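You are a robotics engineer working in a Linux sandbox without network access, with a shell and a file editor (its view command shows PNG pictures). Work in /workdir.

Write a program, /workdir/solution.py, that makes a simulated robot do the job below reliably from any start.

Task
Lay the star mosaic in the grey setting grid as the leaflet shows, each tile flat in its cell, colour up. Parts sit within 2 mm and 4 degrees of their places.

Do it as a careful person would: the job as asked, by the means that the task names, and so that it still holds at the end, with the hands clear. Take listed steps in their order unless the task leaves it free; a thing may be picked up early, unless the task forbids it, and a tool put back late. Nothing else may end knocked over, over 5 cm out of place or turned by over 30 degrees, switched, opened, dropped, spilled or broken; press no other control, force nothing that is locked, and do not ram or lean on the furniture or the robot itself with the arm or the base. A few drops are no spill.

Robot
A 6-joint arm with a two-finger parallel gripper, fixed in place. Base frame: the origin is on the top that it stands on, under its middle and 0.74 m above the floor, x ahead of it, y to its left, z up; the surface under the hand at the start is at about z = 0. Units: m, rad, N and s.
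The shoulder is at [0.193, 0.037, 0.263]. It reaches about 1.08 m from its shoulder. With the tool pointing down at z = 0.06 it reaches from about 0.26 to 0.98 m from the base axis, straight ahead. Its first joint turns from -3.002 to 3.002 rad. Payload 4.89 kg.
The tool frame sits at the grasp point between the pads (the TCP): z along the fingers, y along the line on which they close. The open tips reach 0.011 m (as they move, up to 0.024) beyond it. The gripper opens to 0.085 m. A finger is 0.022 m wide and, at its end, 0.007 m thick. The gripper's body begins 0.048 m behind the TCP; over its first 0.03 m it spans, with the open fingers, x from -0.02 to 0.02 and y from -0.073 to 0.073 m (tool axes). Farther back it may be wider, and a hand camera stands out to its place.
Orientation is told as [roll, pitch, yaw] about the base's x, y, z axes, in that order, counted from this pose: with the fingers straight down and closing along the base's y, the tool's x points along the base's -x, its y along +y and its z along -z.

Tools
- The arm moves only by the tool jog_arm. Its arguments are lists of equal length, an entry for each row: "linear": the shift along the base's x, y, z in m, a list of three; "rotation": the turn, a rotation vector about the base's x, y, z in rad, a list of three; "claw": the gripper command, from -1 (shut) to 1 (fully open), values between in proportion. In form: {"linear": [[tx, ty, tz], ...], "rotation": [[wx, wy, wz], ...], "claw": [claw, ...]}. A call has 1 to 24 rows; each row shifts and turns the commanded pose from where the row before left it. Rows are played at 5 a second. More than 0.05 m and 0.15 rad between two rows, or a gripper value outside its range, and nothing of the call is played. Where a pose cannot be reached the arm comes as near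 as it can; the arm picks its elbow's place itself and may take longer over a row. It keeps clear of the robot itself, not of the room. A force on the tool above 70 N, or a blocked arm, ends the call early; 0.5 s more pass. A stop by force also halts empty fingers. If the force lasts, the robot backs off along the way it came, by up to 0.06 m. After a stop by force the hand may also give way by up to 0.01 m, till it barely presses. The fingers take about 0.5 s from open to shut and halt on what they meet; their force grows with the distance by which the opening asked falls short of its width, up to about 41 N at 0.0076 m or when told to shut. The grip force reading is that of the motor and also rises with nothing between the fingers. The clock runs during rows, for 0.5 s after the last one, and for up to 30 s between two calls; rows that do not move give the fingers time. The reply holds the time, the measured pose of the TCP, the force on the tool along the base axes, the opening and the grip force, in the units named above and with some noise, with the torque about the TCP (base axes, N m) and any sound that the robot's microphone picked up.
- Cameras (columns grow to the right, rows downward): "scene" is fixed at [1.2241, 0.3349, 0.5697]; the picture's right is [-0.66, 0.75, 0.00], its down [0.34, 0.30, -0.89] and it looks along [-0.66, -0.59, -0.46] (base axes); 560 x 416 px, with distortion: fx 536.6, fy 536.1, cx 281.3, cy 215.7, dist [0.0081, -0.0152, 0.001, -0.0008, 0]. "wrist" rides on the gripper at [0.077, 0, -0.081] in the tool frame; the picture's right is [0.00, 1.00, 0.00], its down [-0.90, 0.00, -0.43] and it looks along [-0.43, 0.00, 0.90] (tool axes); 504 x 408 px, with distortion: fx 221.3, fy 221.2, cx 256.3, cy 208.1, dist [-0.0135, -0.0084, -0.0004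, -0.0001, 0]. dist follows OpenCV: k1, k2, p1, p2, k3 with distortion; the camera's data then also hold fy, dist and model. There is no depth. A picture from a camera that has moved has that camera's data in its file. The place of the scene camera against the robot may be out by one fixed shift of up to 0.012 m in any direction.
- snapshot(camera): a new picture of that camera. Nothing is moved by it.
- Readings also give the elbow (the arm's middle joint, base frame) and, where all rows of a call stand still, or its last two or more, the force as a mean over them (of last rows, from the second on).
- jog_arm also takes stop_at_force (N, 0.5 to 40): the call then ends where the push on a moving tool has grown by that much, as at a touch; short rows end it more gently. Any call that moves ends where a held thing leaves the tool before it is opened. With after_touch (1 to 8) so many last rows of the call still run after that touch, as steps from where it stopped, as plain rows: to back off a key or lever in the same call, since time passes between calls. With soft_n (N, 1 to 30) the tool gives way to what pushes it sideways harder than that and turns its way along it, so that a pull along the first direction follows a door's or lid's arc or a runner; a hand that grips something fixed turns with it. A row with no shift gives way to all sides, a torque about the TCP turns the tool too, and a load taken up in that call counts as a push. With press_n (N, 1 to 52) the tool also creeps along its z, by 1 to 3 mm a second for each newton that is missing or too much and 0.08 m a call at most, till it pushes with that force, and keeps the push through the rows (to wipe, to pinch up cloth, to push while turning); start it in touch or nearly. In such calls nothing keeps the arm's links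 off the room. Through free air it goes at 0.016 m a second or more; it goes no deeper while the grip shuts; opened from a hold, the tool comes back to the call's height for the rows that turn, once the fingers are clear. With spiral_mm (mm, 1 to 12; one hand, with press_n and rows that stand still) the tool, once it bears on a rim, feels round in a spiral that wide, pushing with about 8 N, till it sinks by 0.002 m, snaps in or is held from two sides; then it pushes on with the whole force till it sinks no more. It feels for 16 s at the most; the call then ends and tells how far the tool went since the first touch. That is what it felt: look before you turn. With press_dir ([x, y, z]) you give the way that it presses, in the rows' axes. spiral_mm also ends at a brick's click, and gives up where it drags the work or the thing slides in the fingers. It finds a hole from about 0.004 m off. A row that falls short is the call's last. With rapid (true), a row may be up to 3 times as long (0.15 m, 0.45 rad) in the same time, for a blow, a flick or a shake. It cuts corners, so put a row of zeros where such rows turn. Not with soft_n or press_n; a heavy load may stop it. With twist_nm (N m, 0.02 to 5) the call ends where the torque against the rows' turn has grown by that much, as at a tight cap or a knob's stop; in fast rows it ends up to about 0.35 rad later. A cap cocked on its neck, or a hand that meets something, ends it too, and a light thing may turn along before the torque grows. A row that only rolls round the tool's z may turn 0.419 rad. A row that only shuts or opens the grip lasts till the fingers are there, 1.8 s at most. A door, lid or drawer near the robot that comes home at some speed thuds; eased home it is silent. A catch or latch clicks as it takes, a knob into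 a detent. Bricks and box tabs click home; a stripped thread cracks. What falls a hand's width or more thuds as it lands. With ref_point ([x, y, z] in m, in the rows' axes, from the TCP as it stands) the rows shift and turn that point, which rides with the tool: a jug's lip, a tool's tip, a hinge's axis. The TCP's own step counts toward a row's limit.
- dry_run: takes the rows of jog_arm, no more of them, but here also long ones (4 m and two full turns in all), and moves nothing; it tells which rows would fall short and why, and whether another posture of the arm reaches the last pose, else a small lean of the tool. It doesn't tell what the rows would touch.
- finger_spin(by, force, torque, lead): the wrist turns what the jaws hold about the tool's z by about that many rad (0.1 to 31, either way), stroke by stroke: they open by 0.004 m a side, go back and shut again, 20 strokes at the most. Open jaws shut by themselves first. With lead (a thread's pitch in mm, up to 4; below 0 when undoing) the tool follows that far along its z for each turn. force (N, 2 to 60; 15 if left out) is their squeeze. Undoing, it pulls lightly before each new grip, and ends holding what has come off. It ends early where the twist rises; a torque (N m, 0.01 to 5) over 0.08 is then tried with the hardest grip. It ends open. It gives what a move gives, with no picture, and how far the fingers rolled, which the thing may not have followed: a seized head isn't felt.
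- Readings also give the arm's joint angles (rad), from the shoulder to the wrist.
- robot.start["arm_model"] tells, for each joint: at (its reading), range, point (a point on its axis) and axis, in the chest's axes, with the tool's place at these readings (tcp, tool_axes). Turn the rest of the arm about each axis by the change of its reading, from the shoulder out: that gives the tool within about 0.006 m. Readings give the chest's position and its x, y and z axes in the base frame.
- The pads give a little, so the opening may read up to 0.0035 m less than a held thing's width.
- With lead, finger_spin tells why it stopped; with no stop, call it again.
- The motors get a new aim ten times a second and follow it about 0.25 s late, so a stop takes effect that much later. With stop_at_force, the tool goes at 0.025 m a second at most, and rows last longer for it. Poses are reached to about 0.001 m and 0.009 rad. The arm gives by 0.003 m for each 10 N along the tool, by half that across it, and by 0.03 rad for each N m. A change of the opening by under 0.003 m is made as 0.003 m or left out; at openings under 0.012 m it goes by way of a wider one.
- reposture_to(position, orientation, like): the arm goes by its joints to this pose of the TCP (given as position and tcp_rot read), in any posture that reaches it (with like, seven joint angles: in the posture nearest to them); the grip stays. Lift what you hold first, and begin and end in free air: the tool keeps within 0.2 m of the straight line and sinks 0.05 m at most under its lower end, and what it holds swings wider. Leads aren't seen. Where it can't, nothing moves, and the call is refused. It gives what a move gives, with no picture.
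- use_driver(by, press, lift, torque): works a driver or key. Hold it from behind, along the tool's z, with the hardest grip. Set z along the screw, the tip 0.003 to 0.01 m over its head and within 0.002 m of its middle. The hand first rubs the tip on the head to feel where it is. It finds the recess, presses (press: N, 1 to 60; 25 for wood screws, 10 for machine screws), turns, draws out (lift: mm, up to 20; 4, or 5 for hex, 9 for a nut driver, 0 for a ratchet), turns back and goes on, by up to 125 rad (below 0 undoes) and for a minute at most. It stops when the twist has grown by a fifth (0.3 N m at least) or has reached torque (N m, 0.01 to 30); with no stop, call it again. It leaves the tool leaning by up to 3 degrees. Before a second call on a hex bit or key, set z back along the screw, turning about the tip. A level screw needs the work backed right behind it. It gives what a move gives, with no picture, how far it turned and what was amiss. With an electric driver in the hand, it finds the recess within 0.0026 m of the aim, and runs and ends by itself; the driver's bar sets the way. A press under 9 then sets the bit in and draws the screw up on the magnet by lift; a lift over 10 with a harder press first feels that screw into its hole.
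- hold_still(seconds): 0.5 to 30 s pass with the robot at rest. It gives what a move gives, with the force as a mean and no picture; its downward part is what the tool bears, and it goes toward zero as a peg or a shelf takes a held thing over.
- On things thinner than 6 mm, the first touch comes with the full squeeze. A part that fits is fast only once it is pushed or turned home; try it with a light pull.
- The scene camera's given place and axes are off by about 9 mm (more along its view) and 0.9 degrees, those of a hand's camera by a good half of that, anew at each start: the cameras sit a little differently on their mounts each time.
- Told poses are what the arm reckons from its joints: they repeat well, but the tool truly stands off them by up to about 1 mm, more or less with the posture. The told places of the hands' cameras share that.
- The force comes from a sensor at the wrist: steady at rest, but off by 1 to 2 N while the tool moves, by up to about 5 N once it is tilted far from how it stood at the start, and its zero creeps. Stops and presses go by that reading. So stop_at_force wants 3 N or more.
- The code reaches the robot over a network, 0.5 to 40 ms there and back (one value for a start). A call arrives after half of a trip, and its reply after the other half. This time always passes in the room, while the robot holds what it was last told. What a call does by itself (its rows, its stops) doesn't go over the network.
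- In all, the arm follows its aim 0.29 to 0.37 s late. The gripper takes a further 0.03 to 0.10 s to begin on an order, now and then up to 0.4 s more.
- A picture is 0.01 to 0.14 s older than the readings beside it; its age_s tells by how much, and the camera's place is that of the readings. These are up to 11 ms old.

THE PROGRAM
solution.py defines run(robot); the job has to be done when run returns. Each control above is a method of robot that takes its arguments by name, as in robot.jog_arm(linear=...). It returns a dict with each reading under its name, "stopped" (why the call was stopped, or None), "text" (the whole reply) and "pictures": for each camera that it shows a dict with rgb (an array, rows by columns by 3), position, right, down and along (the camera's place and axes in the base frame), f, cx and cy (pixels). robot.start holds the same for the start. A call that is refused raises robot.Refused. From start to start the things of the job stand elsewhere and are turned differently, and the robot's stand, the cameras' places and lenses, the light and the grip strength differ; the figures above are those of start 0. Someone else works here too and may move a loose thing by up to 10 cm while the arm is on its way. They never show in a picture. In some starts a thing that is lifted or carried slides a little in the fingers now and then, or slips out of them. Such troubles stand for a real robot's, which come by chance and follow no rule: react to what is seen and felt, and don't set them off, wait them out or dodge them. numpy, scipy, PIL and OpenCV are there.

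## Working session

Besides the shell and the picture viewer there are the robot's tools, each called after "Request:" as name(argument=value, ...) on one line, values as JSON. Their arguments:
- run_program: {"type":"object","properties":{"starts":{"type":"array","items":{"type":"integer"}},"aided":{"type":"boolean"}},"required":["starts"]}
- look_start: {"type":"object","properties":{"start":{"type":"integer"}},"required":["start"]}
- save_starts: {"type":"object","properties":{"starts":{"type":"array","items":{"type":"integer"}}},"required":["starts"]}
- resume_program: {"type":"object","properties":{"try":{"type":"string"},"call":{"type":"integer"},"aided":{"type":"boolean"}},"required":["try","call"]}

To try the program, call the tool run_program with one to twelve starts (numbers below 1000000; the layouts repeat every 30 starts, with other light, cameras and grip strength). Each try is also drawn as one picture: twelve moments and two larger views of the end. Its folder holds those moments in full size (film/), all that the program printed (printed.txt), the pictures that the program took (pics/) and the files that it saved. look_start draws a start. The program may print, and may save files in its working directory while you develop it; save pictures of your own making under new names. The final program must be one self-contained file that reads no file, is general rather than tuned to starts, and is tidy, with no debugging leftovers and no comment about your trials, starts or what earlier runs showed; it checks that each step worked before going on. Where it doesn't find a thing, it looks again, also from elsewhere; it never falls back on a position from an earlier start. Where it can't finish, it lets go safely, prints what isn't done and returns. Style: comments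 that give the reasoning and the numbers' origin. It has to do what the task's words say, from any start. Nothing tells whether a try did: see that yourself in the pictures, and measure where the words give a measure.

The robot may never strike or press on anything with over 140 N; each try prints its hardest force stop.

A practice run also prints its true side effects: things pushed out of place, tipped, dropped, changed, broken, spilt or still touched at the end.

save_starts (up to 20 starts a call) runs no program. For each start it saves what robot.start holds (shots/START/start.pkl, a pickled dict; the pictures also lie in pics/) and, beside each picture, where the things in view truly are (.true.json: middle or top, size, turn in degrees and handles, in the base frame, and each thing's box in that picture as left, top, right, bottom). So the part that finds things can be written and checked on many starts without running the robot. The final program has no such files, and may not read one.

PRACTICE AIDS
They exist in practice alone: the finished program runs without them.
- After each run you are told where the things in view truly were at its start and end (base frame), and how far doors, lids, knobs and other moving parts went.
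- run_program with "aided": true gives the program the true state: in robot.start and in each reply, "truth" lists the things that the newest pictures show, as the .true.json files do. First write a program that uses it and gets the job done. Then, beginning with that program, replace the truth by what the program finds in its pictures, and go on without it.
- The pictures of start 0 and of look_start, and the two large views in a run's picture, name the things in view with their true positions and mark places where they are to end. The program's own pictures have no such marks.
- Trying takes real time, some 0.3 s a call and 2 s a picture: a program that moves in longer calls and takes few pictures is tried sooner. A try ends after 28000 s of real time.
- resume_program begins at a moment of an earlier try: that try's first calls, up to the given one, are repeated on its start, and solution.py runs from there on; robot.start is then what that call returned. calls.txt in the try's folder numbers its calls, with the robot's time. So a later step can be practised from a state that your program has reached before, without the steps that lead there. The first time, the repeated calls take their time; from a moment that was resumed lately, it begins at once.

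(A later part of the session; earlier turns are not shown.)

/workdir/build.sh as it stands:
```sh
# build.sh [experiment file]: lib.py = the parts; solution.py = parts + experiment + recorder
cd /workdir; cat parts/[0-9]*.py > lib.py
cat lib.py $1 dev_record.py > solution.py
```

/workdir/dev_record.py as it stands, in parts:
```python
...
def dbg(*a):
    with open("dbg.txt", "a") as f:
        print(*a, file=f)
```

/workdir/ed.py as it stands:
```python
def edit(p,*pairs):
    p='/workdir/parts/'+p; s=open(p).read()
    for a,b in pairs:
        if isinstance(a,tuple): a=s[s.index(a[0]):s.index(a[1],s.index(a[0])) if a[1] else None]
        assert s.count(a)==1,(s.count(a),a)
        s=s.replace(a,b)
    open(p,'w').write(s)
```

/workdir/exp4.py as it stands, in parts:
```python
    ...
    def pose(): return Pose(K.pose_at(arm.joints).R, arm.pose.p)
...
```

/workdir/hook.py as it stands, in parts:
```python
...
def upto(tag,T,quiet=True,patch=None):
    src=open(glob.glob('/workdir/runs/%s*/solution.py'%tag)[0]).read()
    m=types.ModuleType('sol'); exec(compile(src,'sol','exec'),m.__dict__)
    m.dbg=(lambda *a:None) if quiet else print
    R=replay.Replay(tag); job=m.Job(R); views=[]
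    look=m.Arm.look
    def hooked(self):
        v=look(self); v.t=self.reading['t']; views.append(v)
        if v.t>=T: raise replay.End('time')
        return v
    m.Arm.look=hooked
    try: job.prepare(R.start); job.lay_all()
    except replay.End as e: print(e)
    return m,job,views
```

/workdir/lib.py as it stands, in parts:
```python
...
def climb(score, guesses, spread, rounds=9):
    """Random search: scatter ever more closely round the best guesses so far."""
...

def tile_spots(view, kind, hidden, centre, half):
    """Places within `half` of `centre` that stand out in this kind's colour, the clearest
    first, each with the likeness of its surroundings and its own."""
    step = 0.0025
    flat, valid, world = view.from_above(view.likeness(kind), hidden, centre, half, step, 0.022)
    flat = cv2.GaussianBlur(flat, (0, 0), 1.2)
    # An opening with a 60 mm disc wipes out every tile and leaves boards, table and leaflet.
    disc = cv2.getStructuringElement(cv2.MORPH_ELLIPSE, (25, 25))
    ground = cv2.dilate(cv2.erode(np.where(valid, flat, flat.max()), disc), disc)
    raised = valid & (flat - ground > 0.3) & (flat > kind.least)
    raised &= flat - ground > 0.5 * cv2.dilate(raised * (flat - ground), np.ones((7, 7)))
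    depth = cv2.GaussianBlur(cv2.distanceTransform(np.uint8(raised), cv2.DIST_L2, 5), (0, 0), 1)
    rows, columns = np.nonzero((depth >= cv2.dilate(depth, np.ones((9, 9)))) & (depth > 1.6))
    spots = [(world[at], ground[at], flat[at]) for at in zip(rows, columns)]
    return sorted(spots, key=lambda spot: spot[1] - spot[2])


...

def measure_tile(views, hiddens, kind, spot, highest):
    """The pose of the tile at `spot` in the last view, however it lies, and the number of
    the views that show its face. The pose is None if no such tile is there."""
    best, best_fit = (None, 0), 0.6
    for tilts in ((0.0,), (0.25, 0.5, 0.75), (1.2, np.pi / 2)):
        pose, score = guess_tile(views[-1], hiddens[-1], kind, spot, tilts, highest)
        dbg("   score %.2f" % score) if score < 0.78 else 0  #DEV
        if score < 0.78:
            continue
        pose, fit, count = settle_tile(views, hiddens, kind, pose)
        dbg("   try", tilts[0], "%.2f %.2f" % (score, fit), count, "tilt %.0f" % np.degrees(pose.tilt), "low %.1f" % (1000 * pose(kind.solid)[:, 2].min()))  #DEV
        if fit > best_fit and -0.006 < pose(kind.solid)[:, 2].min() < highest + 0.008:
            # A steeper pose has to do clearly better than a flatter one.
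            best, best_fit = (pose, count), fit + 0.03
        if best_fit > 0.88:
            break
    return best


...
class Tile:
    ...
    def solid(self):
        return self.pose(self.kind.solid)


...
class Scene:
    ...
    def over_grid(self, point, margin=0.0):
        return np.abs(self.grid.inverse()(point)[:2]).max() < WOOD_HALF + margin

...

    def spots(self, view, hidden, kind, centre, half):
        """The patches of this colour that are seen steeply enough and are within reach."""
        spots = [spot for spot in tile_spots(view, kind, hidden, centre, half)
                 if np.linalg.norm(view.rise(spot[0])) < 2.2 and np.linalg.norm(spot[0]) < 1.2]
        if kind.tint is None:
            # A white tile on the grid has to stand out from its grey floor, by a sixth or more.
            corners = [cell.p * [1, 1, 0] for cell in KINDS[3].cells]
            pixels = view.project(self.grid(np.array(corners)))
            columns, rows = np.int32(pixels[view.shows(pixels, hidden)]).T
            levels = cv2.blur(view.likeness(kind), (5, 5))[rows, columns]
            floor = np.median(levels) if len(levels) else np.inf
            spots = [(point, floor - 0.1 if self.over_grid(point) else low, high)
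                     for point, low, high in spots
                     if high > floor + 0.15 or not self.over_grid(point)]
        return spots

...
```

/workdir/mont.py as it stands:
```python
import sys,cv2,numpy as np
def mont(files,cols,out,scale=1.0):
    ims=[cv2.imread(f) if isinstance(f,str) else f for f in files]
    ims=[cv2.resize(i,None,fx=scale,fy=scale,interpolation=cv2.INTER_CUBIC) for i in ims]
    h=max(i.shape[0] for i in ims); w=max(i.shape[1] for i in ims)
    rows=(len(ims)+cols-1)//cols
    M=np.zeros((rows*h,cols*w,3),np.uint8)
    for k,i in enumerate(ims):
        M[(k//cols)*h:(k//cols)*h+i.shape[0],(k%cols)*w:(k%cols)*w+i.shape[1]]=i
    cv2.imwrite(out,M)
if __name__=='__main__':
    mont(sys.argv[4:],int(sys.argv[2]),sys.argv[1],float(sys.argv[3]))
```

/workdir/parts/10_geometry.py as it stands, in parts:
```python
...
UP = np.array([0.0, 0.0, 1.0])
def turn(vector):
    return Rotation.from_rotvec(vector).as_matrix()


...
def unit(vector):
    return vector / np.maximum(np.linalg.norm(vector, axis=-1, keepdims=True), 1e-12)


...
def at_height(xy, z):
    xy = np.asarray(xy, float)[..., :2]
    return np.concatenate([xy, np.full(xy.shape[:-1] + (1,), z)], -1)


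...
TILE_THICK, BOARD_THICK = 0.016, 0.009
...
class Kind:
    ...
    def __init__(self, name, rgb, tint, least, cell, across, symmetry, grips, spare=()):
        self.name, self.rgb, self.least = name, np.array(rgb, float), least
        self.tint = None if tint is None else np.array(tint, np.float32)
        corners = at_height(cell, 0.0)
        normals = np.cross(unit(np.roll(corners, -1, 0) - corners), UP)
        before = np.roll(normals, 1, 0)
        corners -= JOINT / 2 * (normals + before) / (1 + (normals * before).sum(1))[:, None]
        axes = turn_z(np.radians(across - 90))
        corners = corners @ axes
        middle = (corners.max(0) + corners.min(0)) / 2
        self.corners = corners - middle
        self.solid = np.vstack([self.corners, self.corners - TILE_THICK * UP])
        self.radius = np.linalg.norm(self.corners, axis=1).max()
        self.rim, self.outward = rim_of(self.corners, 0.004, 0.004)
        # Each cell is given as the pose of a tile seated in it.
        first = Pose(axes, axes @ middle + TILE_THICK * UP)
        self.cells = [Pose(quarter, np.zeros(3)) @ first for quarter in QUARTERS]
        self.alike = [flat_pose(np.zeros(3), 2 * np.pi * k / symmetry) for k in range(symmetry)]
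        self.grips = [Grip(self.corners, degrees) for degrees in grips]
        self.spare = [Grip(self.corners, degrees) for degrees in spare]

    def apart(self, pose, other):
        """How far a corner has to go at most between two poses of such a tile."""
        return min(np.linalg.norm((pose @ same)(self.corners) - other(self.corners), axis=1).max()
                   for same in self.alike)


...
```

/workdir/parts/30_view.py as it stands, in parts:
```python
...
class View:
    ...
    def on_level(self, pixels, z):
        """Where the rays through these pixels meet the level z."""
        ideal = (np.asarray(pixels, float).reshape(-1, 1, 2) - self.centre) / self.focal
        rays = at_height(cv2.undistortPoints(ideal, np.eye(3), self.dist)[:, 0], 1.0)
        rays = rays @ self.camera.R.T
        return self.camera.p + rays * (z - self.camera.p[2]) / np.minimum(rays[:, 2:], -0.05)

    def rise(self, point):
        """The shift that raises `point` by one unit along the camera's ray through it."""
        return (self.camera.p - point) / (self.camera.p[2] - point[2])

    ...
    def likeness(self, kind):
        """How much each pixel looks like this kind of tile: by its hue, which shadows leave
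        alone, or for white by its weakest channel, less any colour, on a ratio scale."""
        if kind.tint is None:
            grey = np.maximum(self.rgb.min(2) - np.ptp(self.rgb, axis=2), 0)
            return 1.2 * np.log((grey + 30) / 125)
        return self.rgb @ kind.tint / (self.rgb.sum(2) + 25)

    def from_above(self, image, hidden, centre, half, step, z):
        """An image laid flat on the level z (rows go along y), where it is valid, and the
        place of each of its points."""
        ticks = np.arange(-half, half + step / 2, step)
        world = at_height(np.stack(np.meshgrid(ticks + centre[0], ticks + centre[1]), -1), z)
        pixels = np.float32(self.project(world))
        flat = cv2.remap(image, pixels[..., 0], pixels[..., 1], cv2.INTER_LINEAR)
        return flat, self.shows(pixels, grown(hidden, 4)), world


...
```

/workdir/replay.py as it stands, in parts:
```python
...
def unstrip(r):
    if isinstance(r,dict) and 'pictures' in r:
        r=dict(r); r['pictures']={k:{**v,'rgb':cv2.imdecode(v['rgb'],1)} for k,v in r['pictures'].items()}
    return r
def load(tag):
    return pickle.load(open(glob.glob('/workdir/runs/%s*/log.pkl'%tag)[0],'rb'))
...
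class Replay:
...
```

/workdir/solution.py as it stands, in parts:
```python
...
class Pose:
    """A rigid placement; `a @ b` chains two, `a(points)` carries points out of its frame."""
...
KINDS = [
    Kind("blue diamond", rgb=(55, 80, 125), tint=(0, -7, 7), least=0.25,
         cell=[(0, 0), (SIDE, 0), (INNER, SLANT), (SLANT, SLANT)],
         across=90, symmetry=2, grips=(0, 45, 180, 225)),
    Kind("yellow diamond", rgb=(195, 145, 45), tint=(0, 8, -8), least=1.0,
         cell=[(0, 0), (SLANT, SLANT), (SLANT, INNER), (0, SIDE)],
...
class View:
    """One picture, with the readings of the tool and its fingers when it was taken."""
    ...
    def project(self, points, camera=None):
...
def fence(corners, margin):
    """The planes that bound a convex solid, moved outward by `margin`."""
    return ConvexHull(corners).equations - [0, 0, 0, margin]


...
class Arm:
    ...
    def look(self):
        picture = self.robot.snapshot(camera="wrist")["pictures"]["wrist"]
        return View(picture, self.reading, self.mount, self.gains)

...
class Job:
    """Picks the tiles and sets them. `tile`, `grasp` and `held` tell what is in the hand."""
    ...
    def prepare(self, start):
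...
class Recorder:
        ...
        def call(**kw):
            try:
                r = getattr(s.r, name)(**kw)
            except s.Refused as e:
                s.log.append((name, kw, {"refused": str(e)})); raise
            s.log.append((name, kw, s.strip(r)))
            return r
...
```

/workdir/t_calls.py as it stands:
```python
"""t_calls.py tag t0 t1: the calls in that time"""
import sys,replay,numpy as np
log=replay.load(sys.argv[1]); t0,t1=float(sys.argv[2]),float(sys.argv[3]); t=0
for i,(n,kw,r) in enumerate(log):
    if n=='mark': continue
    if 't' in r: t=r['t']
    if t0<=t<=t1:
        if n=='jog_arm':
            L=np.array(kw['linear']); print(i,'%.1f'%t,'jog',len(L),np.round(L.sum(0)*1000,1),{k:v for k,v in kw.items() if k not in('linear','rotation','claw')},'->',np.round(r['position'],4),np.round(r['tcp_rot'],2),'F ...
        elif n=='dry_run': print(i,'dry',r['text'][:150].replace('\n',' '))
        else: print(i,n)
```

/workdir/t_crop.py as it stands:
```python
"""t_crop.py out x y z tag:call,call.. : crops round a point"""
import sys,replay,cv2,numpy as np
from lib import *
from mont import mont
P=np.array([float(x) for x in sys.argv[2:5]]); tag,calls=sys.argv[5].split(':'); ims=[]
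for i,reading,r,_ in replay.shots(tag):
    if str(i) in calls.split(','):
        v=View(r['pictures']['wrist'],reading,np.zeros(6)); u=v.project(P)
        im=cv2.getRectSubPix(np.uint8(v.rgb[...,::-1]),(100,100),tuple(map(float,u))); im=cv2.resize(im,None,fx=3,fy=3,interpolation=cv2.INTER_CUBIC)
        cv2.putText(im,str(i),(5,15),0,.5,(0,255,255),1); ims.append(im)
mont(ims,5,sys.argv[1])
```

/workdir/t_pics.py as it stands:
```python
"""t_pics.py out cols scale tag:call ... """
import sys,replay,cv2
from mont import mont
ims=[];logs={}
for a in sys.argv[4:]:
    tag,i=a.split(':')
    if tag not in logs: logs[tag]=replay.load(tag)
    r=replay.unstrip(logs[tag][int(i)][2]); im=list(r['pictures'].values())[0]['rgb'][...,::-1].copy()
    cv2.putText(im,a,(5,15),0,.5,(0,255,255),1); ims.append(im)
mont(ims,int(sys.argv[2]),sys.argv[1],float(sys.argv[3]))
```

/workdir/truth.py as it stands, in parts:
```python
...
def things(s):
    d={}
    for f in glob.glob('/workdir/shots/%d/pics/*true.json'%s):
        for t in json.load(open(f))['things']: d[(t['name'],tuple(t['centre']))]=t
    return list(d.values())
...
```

View /workdir/v/a.png

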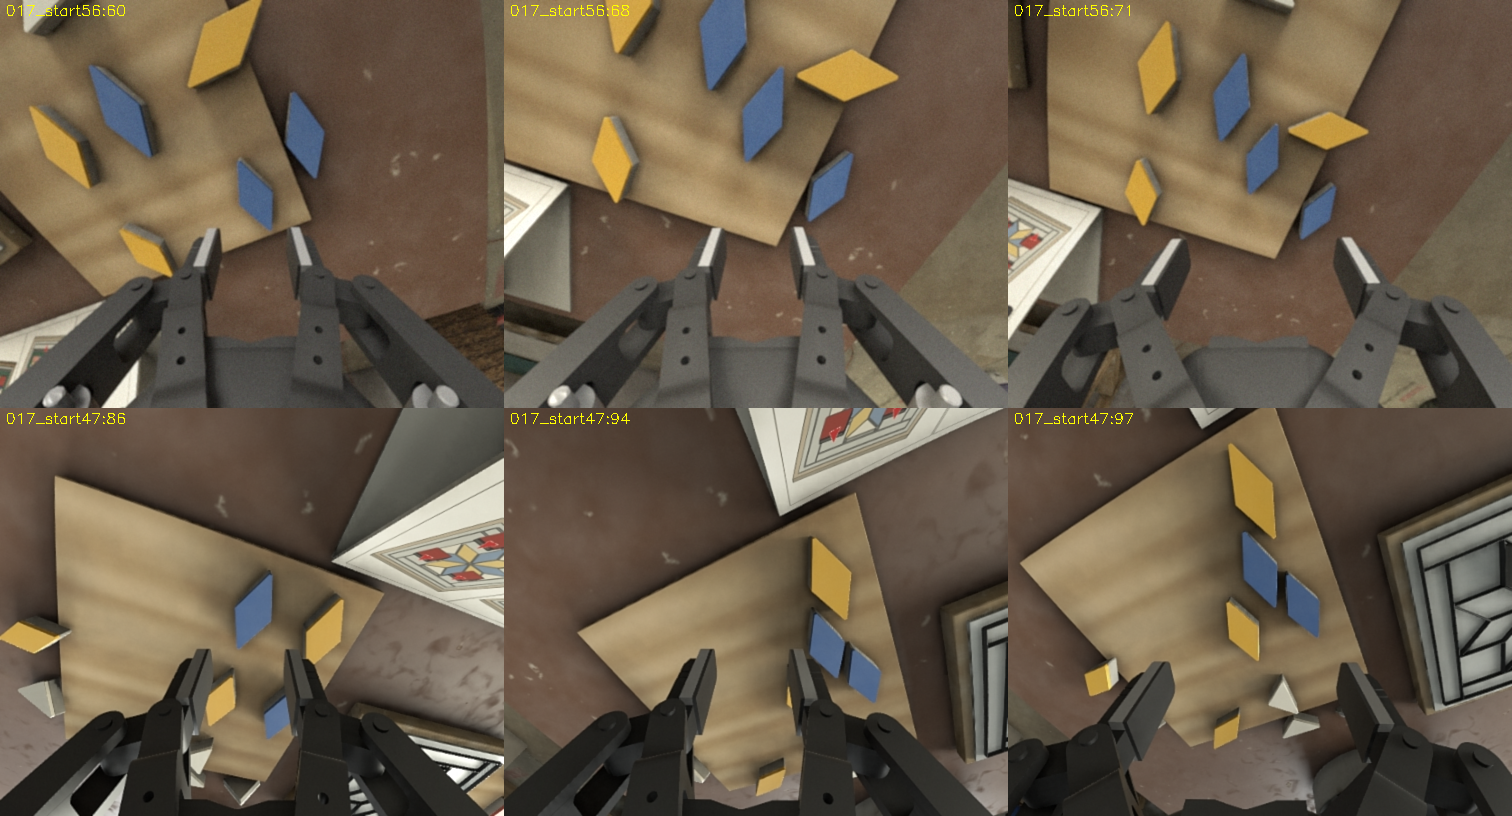

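```bash
cd /workdir
cat > grab.py <<'E'
"""grab.py tag: cache the calibration of a run -> cal/tag.pkl ; views(tag) gives {call: View}"""
import sys,pickle,os,hook,replay,numpy as np
def cal(tag):
    f='/workdir/cal/%s.pkl'%tag
    if not os.path.exists(f):
        import glob,types
        src=open(glob.glob('/workdir/runs/%s*/solution.py'%tag)[0]).read()
        m=types.ModuleType('sol'); exec(compile(src,'sol','exec'),m.__dict__); m.dbg=lambda *a:None
        R=replay.Replay(tag); job=m.Job(R); job.prepare(R.start); s=job.scene
        os.makedirs('/workdir/cal',exist_ok=True)
        pickle.dump(dict(mount=job.arm.mount,gains=job.arm.gains,grid=(s.grid.R,s.grid.p),leaflet=(s.leaflet.R,s.leaflet.p),screens=s.screens,seated=job.seated,calls=R.i,
            tiles=[(m.KINDS.index(t.kind),t.pose.R,t.pose.p,t.trust) for t in s.tiles]),open(f,'wb'))
    return pickle.load(open(f,'rb'))
def views(tag,only=None):
    import lib
    c=cal(tag); out={}; log=replay.load(tag); reading=log[0][2]
    for i,(n,kw,r) in enumerate(log):
        if n=='snapshot':
            if only is None or i in only: out[i]=lib.View(replay.unstrip(r)['pictures']['wrist'],reading,c['mount'],c['gains']); out[i].t=reading['t']
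        elif n!='mark' and 'position' in r: reading=r
    return out
def scene(tag):
    import lib
    c=cal(tag); R=replay.Replay(tag); job=lib.Job(R); s=job.scene
    job.arm.mount,job.arm.gains=c['mount'],c['gains']; s.grid=lib.Pose(*c['grid']); s.leaflet=lib.Pose(*c['leaflet']); s.screens=list(c['screens'])
    job.arm.fences.append(lib.fence(s.screens[-1],.018)); job.seated=c['seated']
    return job
if __name__=='__main__':
    for t in sys.argv[1:]: print(t,cal(t)['calls'])
E
time python grab.py 017_start47 017_start51 017_start52 017_start56 016_start30
cat > t_g.py <<'E'
import grab,cv2,numpy as np
from mont import mont
ims=[]
for tag,calls,P in(('017_start47',(295,307,437,440,443,540,543,549),(.158,.134,.014)),('017_start51',(263,274,305,323),(.931,-.537,.012))):
    for i,v in grab.views(tag,calls).items():
        u=tuple(map(float,v.project(np.array(P)))); rgb=cv2.getRectSubPix(v.rgb,(100,100),u)
        b=(rgb[...,0]-rgb[...,1])/(rgb.sum(2)+25)
        g=np.clip((0.04-b)/0.025,0,1)
        ims.append(cv2.resize(np.uint8(np.dstack([g*255]*3)),None,fx=2.4,fy=2.4))
mont(ims,6,'v/a.png')
E
python t_g.py
```

```text
017_start47 39
017_start51 43
017_start52 37
017_start56 37
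016_start30 36
real	0m35.356s
user	0m36.327s
sys	0m2.100s
```

View /workdir/v/a.png

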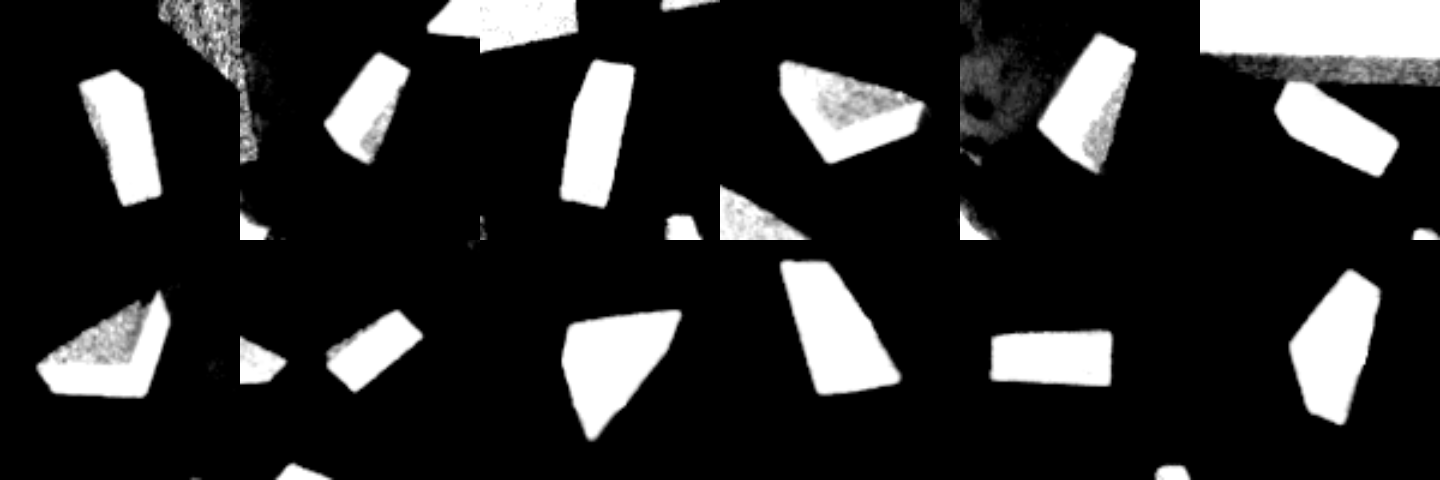

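```bash
cd /workdir; cp -r parts parts_017; python - <<'E'
from ed import edit
edit('30_view.py',('''    def from_above(self''','''    def greyness(self):
        """From 0 for table and wood, whose red exceeds their green by 4 % of their brightness
        or more, to 1 for grey and cooler colours."""
        excess = (self.rgb[..., 0] - self.rgb[..., 1]) / (self.rgb.sum(2) + 25)
        return np.clip((0.04 - excess) / 0.025, 0, 1)

    def from_above(self'''))
edit('45_tiles.py',('''def measure_tile(''','''def body_contrasts(view, level, kind, turns, places):
    """For many poses of a tile: by how much the map `level` is higher just inside its whole
    outline than just outside, taken 1.5 px and 4 px to either side."""
    count = len(kind.corners)
    sides = np.cross(np.roll(kind.corners, -1, 0) - kind.corners, UP)
    eye = np.einsum("nij,ni->nj", turns, view.camera.p - places)
    side_on = eye @ sides.T > (sides * kind.corners).sum(1)
    # An edge is on the outline where one of its two faces is seen and the other is not.
    bounding = np.hstack([side_on != (eye[:, 2:] > 0), side_on != (eye[:, 2:] < -TILE_THICK),
                          side_on != np.roll(side_on, 1, 1)])
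    ring = np.arange(count)
    corners = np.float32(view.project(kind.solid @ turns.transpose(0, 2, 1) + places[:, None]))
    starts = corners[:, np.r_[ring, ring + count, ring]]
    spans = corners[:, np.r_[np.roll(ring, -1), np.roll(ring, -1) + count, ring + count]] - starts
    normals = unit(spans[..., ::-1] * np.float32([1, -1]))
    normals *= np.sign(((starts - corners.mean(1, keepdims=True)) * normals).sum(2))[..., None]
    total = 0
    for share, offset in itertools.product((0.15, 0.5, 0.85), (-4, -1.5, 1.5, 4)):
        pixels = starts + share * spans + offset * normals
        total = total - np.sign(offset) / 6 * cv2.remap(
            level, pixels[..., 0], pixels[..., 1], cv2.INTER_LINEAR, borderValue=0.5)
    weights = bounding * np.linalg.norm(spans, axis=2)
    return (total * weights).sum(1) / (weights.sum(1) + 1e-9)


def glaze_lead(views, kind, pose):
    """By how much the tile's sides look more like glaze next to its face than next to its back."""
    leads = []
    for view in views:
        sight = unit(view.camera.p - pose(kind.rim))
        rim = kind.rim[(sight * (kind.outward @ pose.R.T)).sum(1) > 0.4]
        if len(rim):
            depths = np.array([0.0012, 0.002, TILE_THICK - 0.002, TILE_THICK - 0.0012])
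            pixels = np.float32(view.project(pose(rim[:, None] - np.outer(depths, UP))))
            seen = cv2.remap(view.likeness(kind), pixels[..., 0], pixels[..., 1], cv2.INTER_LINEAR)
            leads += list(seen[:, :2].max(1) - seen[:, 2:].max(1))
    return np.median(leads) if leads else 0.0


def guess_body(views, hiddens, kind, point, highest):
    """The pose that best fits the whole outline of a tile near `point` in these views, and
    its score from 0 to 1. That serves where its face is not seen or does not stand out."""
    levels = []
    for view, hidden in zip(views, hiddens):
        glazed = kind.tint is not None and view.likeness(kind) > kind.least
        levels.append(np.float32(np.where(hidden > 0, 0.5, np.maximum(view.greyness(), glazed))))
    middle = kind.solid.mean(0)

    def poses(x):
        """From the turn, the shift of its middle and the height of its lowest corner."""
        turns = Rotation.from_rotvec(x[:, :3]).as_matrix()
        z = np.clip(x[:, 5], 0, highest) - (turns[:, 2] @ (kind.solid - middle).T).min(1)
        places = point + at_height(x[:, 3:5], 0) + np.outer(z - point[2], views[-1].rise(point))
        return turns, places - turns @ middle

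    def score(x):
        return np.mean([body_contrasts(view, level, kind, *poses(x))
                        for view, level in zip(views, levels)], 0)

    random, best = np.random.default_rng(0), []
    for _ in range(4):
        guesses = np.column_stack([Rotation.random(1500, random).as_rotvec(),
                                   random.uniform(-0.6, 0.6, (1500, 2)) * kind.radius,
                                   random.uniform(-0.005, highest + 0.005, 1500)])
        best.append(climb(score, guesses, np.array([0.25] * 3 + [0.004] * 3), 11))
    dbg("   body", np.round([b[1] for b in best], 2))  #DEV
    x, score = max(best, key=lambda result: result[1])
    turns, places = poses(x[None])
    pose = Pose(turns[0], places[0])
    # Turned over, the tile has the same outline; the glaze on its sides tells the two apart.
    return max(pose, pose @ kind.turned_over, key=lambda own: glaze_lead(views, kind, own)), score


def measure_tile('''))
edit('10_geometry.py',('''        self.grips = [''','''        axis = np.array([0.0, 1.0, 0.0]) if symmetry == 1 else unit(self.corners[0])
        self.turned_over = Pose(turn(np.pi * axis), -TILE_THICK * UP)
        self.grips = ['''))
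E
sh build.sh; cat > t_body.py <<'E'
import grab,lib,time,itertools,numpy as np
from lib import *
lib.dbg=lambda *a:print(*a,end=' ')
for k in KINDS: print(k.name,np.round(k.corners[:,:2]*1000,1).tolist())
k=KINDS[2]
for tag,sets,P in(('017_start47',((437,440),(437,440,443),(536,540),(536,540,543),(295,307),(543,549,552),(437,),(440,)),(.158,.134,.014)),('017_start51',((263,274),(305,320),(320,323),(320,323,328),(305,),(320,)),(.931,-.537,.012))):
    job=grab.scene(tag); V=grab.views(tag,set(sum(sets,())))
    for s in sets:
        views=[V[i] for i in s]; H=[job.scene.hidden(v,k) for v in views]; t=time.time()
        spots=job.scene.spots(views[-1],H[-1],k,np.array(P),.16); spot=min(spots,key=lambda s:np.linalg.norm(s[0]-P))
        pose,score=guess_body(views,H,k,spot[0],.009)
        print(s,'%.2f'%score,np.round(1000*(pose(-UP*.008)-P),1),'n',np.round(pose.R[:,2],2),'low %.1f'%(1000*pose(k.solid)[:,2].min()),'glaze %.2f'%glaze_lead(views,k,pose),'%.1fs'%(time.time()-t))
E
python t_body.py
```

```text
blue diamond [[-35.6, -14.8], [6.1, -14.8], [35.6, 14.8], [-6.1, 14.8]]
yellow diamond [[-35.6, -14.8], [6.1, -14.8], [35.6, 14.8], [-6.1, 14.8]]
white triangle [[-0.0, -14.5], [28.9, 14.5], [-28.9, 14.5]]
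red square [[21.5, -21.5], [21.5, 21.5], [-21.5, 21.5], [-21.5, -21.5]]
green bar [[87.5, -9.0], [87.5, 9.0], [-87.5, 9.0], [-87.5, -9.0]]
   body [0.85 0.65 0.85 0.85] (437, 440) 0.85 [ 0.7 -0.5  1.1] n [-0.41 -0.91 -0.01] low 0.0 glaze 0.32 0.6s
   body [0.84 0.85 0.85 0.85] (437, 440, 443) 0.85 [-50.9  62.2  -5.6] n [-0.01  0.01  1.  ] low 0.0 glaze 0.69 0.7s
   body [0.61 0.83 0.83 0.73] (536, 540) 0.83 [-51.3  62.8  -5.2] n [-0.03  0.    1.  ] low 0.0 glaze 0.78 0.4s
   body [0.81 0.81 0.81 0.54] (536, 540, 543) 0.81 [-51.5  62.7  -5.1] n [-0.04 -0.02  1.  ] low 0.0 glaze 0.81 0.5s
   body [0.68 0.96 0.68 0.96] (295, 307) 0.96 [-51.4  62.2  -3.9] n [-0.04  0.05 -1.  ] low 0.0 glaze 0.00 0.3s
   body [0.85 0.85 0.84 0.85] (543, 549, 552) 0.85 [-0.5  0.3  1.2] n [-0.43 -0.9   0.  ] low 0.0 glaze 0.34 0.7s
   body [0.9  0.85 0.92 0.92] (437,) 0.92 [-2.3  2.   8.9] n [-0.42 -0.91 -0.  ] low -0.0 glaze 0.38 0.3s
   body [0.81 0.84 0.87 0.84] (440,) 0.87 [ 0.7 -0.4  1.3] n [0.4  0.92 0.  ] low 0.0 glaze 0.12 0.3s
   body [0.71 0.93 0.9  0.93] (263, 274) 0.93 [-0.1  0.4  0.6] n [ 0.44 -0.42  0.79] low 0.0 glaze 0.37 0.4s
   body [0.89 0.63 0.89 0.89] (305, 320) 0.89 [-2.2 -3.   0.3] n [ 0.35 -0.42  0.84] low -0.0 glaze 0.44 0.5s
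   body [0.89 0.68 0.89 0.89] (320, 323) 0.89 [-2.3 -3.3  0.3] n [ 0.34 -0.42  0.84] low 0.0 glaze 0.48 0.5s
   body [0.89 0.75 0.89 0.9 ] (320, 323, 328) 0.90 [-2.1 -3.5  0.3] n [ 0.34 -0.42  0.84] low -0.0 glaze 0.44 0.6s
   body [0.95 0.84 0.99 0.99] (305,) 0.99 [-3.   0.9  2.5] n [ 0.33 -0.43  0.84] low 0.0 glaze 0.38 0.3s
   body [0.92 0.92 0.92 0.92] (320,) 0.92 [-1.9 -2.6  5.1] n [ 0.3  -0.57  0.76] low 0.0 glaze 0.39 0.2s
```

```bash
cd /workdir; python - <<'E'
from ed import edit
edit('30_view.py',(('''    def greyness(self):''','''    def from_above(self'''),'''    def bodies(self, kind):
        """1 where a pixel may show any side of such a tile: grey, or its glaze. 0 for table and
        wood, whose red exceeds their green by 4 % of their brightness. 0.5 for other glazes."""
        excess = (self.rgb[..., 0] - self.rgb[..., 1]) / (self.rgb.sum(2) + 25)
        level = np.clip((0.04 - excess) / 0.025, 0, 1)
        for other in KINDS:
            if other.tint is not None:
                level[self.likeness(other) > other.least + 0.15] = 1 if other is kind else 0.5
        return level

'''))
edit('45_tiles.py',(('def tile_spots(','''    flat = cv2.GaussianBlur(flat, (0, 0), 1.2)'''),'''def tile_spots(view, image, least, hidden, centre, half):
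    """Places within `half` of `centre` where the image stands out and exceeds `least`, the
    clearest first, each with the level of its surroundings and its own."""
    step = 0.0025
    flat, valid, world = view.from_above(image, hidden, centre, half, step, 0.022)
'''),('flat > kind.least','flat > least'),
(('''    levels = []
    for view, hidden in zip(views, hiddens):
        glazed''','''    middle = kind.solid.mean(0)'''),'''    levels = [np.float32(np.where(hidden > 0, 0.5, view.bodies(kind)))
              for view, hidden in zip(views, hiddens)]
'''))
edit('70_scene.py',(('''    def spots(self''','''        if kind.tint is None:
            # A white'''),'''    def spots(self, view, hidden, kind, centre, half, any_side=False):
        """The patches of this colour that are seen steeply enough and are within reach; with
        `any_side` also grey ones, but none on the grid, which is grey itself."""
        image, least = (view.bodies(kind), 0.75) if any_side else (view.likeness(kind), kind.least)
        spots = [spot for spot in tile_spots(view, image, least, hidden, centre, half)
                 if np.linalg.norm(view.rise(spot[0])) < 2.2 and np.linalg.norm(spot[0]) < 1.2]
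        if any_side:
            return [spot for spot in spots if not self.over_grid(spot[0], 0.005)]
'''))
E
sh build.sh; cat > t_ghost.py <<'E'
import grab,lib,time,sys,numpy as np,replay
from lib import *
from truth import things
lib.dbg=lambda *a:None
k=KINDS[2]
for tag,lay,lo,hi in(('017_start52',22,30,37),('017_start52',22,330,420),('017_start47',17,32,39),('017_start51',21,36,43),('017_start56',26,30,37)):
    job=grab.scene(tag); s=job.scene; T=[t for t in things(lay) if 'tile' in t['name']]
    for i,v in grab.views(tag,range(lo,hi+1)).items():
        if v.camera.p[2]<.28: continue
        c=v.on_level([v.centre+[0,-40]],0)[0]; H=s.hidden(v,k); t=time.time(); out=[]
        for spot in s.spots(v,H,k,c,.42,True):
            pose,score=guess_body([v],[H],k,spot[0],.009)
            near=min(T,key=lambda t:np.linalg.norm(t['centre']-pose.p)); d=np.linalg.norm((near['centre']-pose.p)[:2])
            out.append('%s%.2f'%(near['name'][:3].upper() if d<.025 else '(%.2f,%.2f)'%tuple(pose.p[:2]),score))
        print(tag[-2:],i,'%.1fs'%(time.time()-t),' '.join(out))
E
python t_ghost.py
```

```text
52 34 0.4s (1.00,0.06)0.60 (0.90,-0.53)0.47
52 37 1.0s TRI0.98 TRI0.99 (0.33,0.71)0.72 TRI0.56 (0.16,0.70)0.46 (0.15,0.19)0.50
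52 336 1.0s (0.86,-0.18)0.64 (0.72,-0.17)0.81 (0.61,-0.10)0.65 (0.79,-0.25)0.71 (0.73,-0.16)0.78
47 36 0.4s (1.00,0.04)0.45 (1.02,-0.59)0.22
47 39 1.4s TRI0.98 TRI0.94 TRI0.94 TRI0.93 (0.58,-0.07)0.63 (0.53,-0.03)0.71 (0.54,-0.02)0.68 (0.55,0.00)0.45
51 40 0.7s (0.01,-0.73)0.58 (0.08,-0.75)0.51 (0.24,-0.75)0.44 (0.14,-0.75)0.39
51 43 1.1s TRI0.98 TRI0.97 TRI0.95 TRI0.96 (0.87,-0.74)0.63 (0.95,-0.73)0.56
56 33 1.3s (0.75,-0.56)0.48 (0.36,-0.70)0.61 (0.75,-0.39)0.58 (0.54,-0.83)0.25 (0.45,-0.83)0.24 (0.36,-0.69)0.57 (0.74,-0.46)0.64
56 37 6.2s TRI0.98 (0.22,0.32)0.99 TRI0.99 (0.19,0.13)0.99 (-0.10,0.37)0.46 (-0.09,0.36)0.47 (-0.10,0.37)0.46 (-0.09,0.30)0.45 (-0.10,0.40)0.51 (-0.09,0.38)0.50 (-0.09,0.36)0.47 (-0.10,0.37)0.46 (-0.09,0.38)0.50 (-0.10,0.38)0.47 (-0.09,0.30)0.45 (-0.09,0.40)0.51 (-0.10,0.30)0.44 (-0.09,0.37)0.47 (-0.10,0.38)0.47 (-0.10,0.31)0.45 (-0.10,0.31)0.45 (-0.09,0.30)0.44 (-0.09,0.30)0.45 (-0.09,0.30)0.45 (-0.10,0.36)0.44 (-0.09,0.30)0.44 (-0.10,0.31)0.44 (-0.09,0.30)0.45 (-0.09,0.30)0.45 (-0.09,0.29)0.45 (-0.10,0.30)0.45 (-0.10,0.36)0.44 (-0.10,0.37)0.46 (-0.10,0.30)0.45 (0.67,0.50)0.49 (-0.07,0.23)0.61 (0.72,0.49)0.40 (-0.09,0.24)0.55 (0.63,0.63)0.32
```

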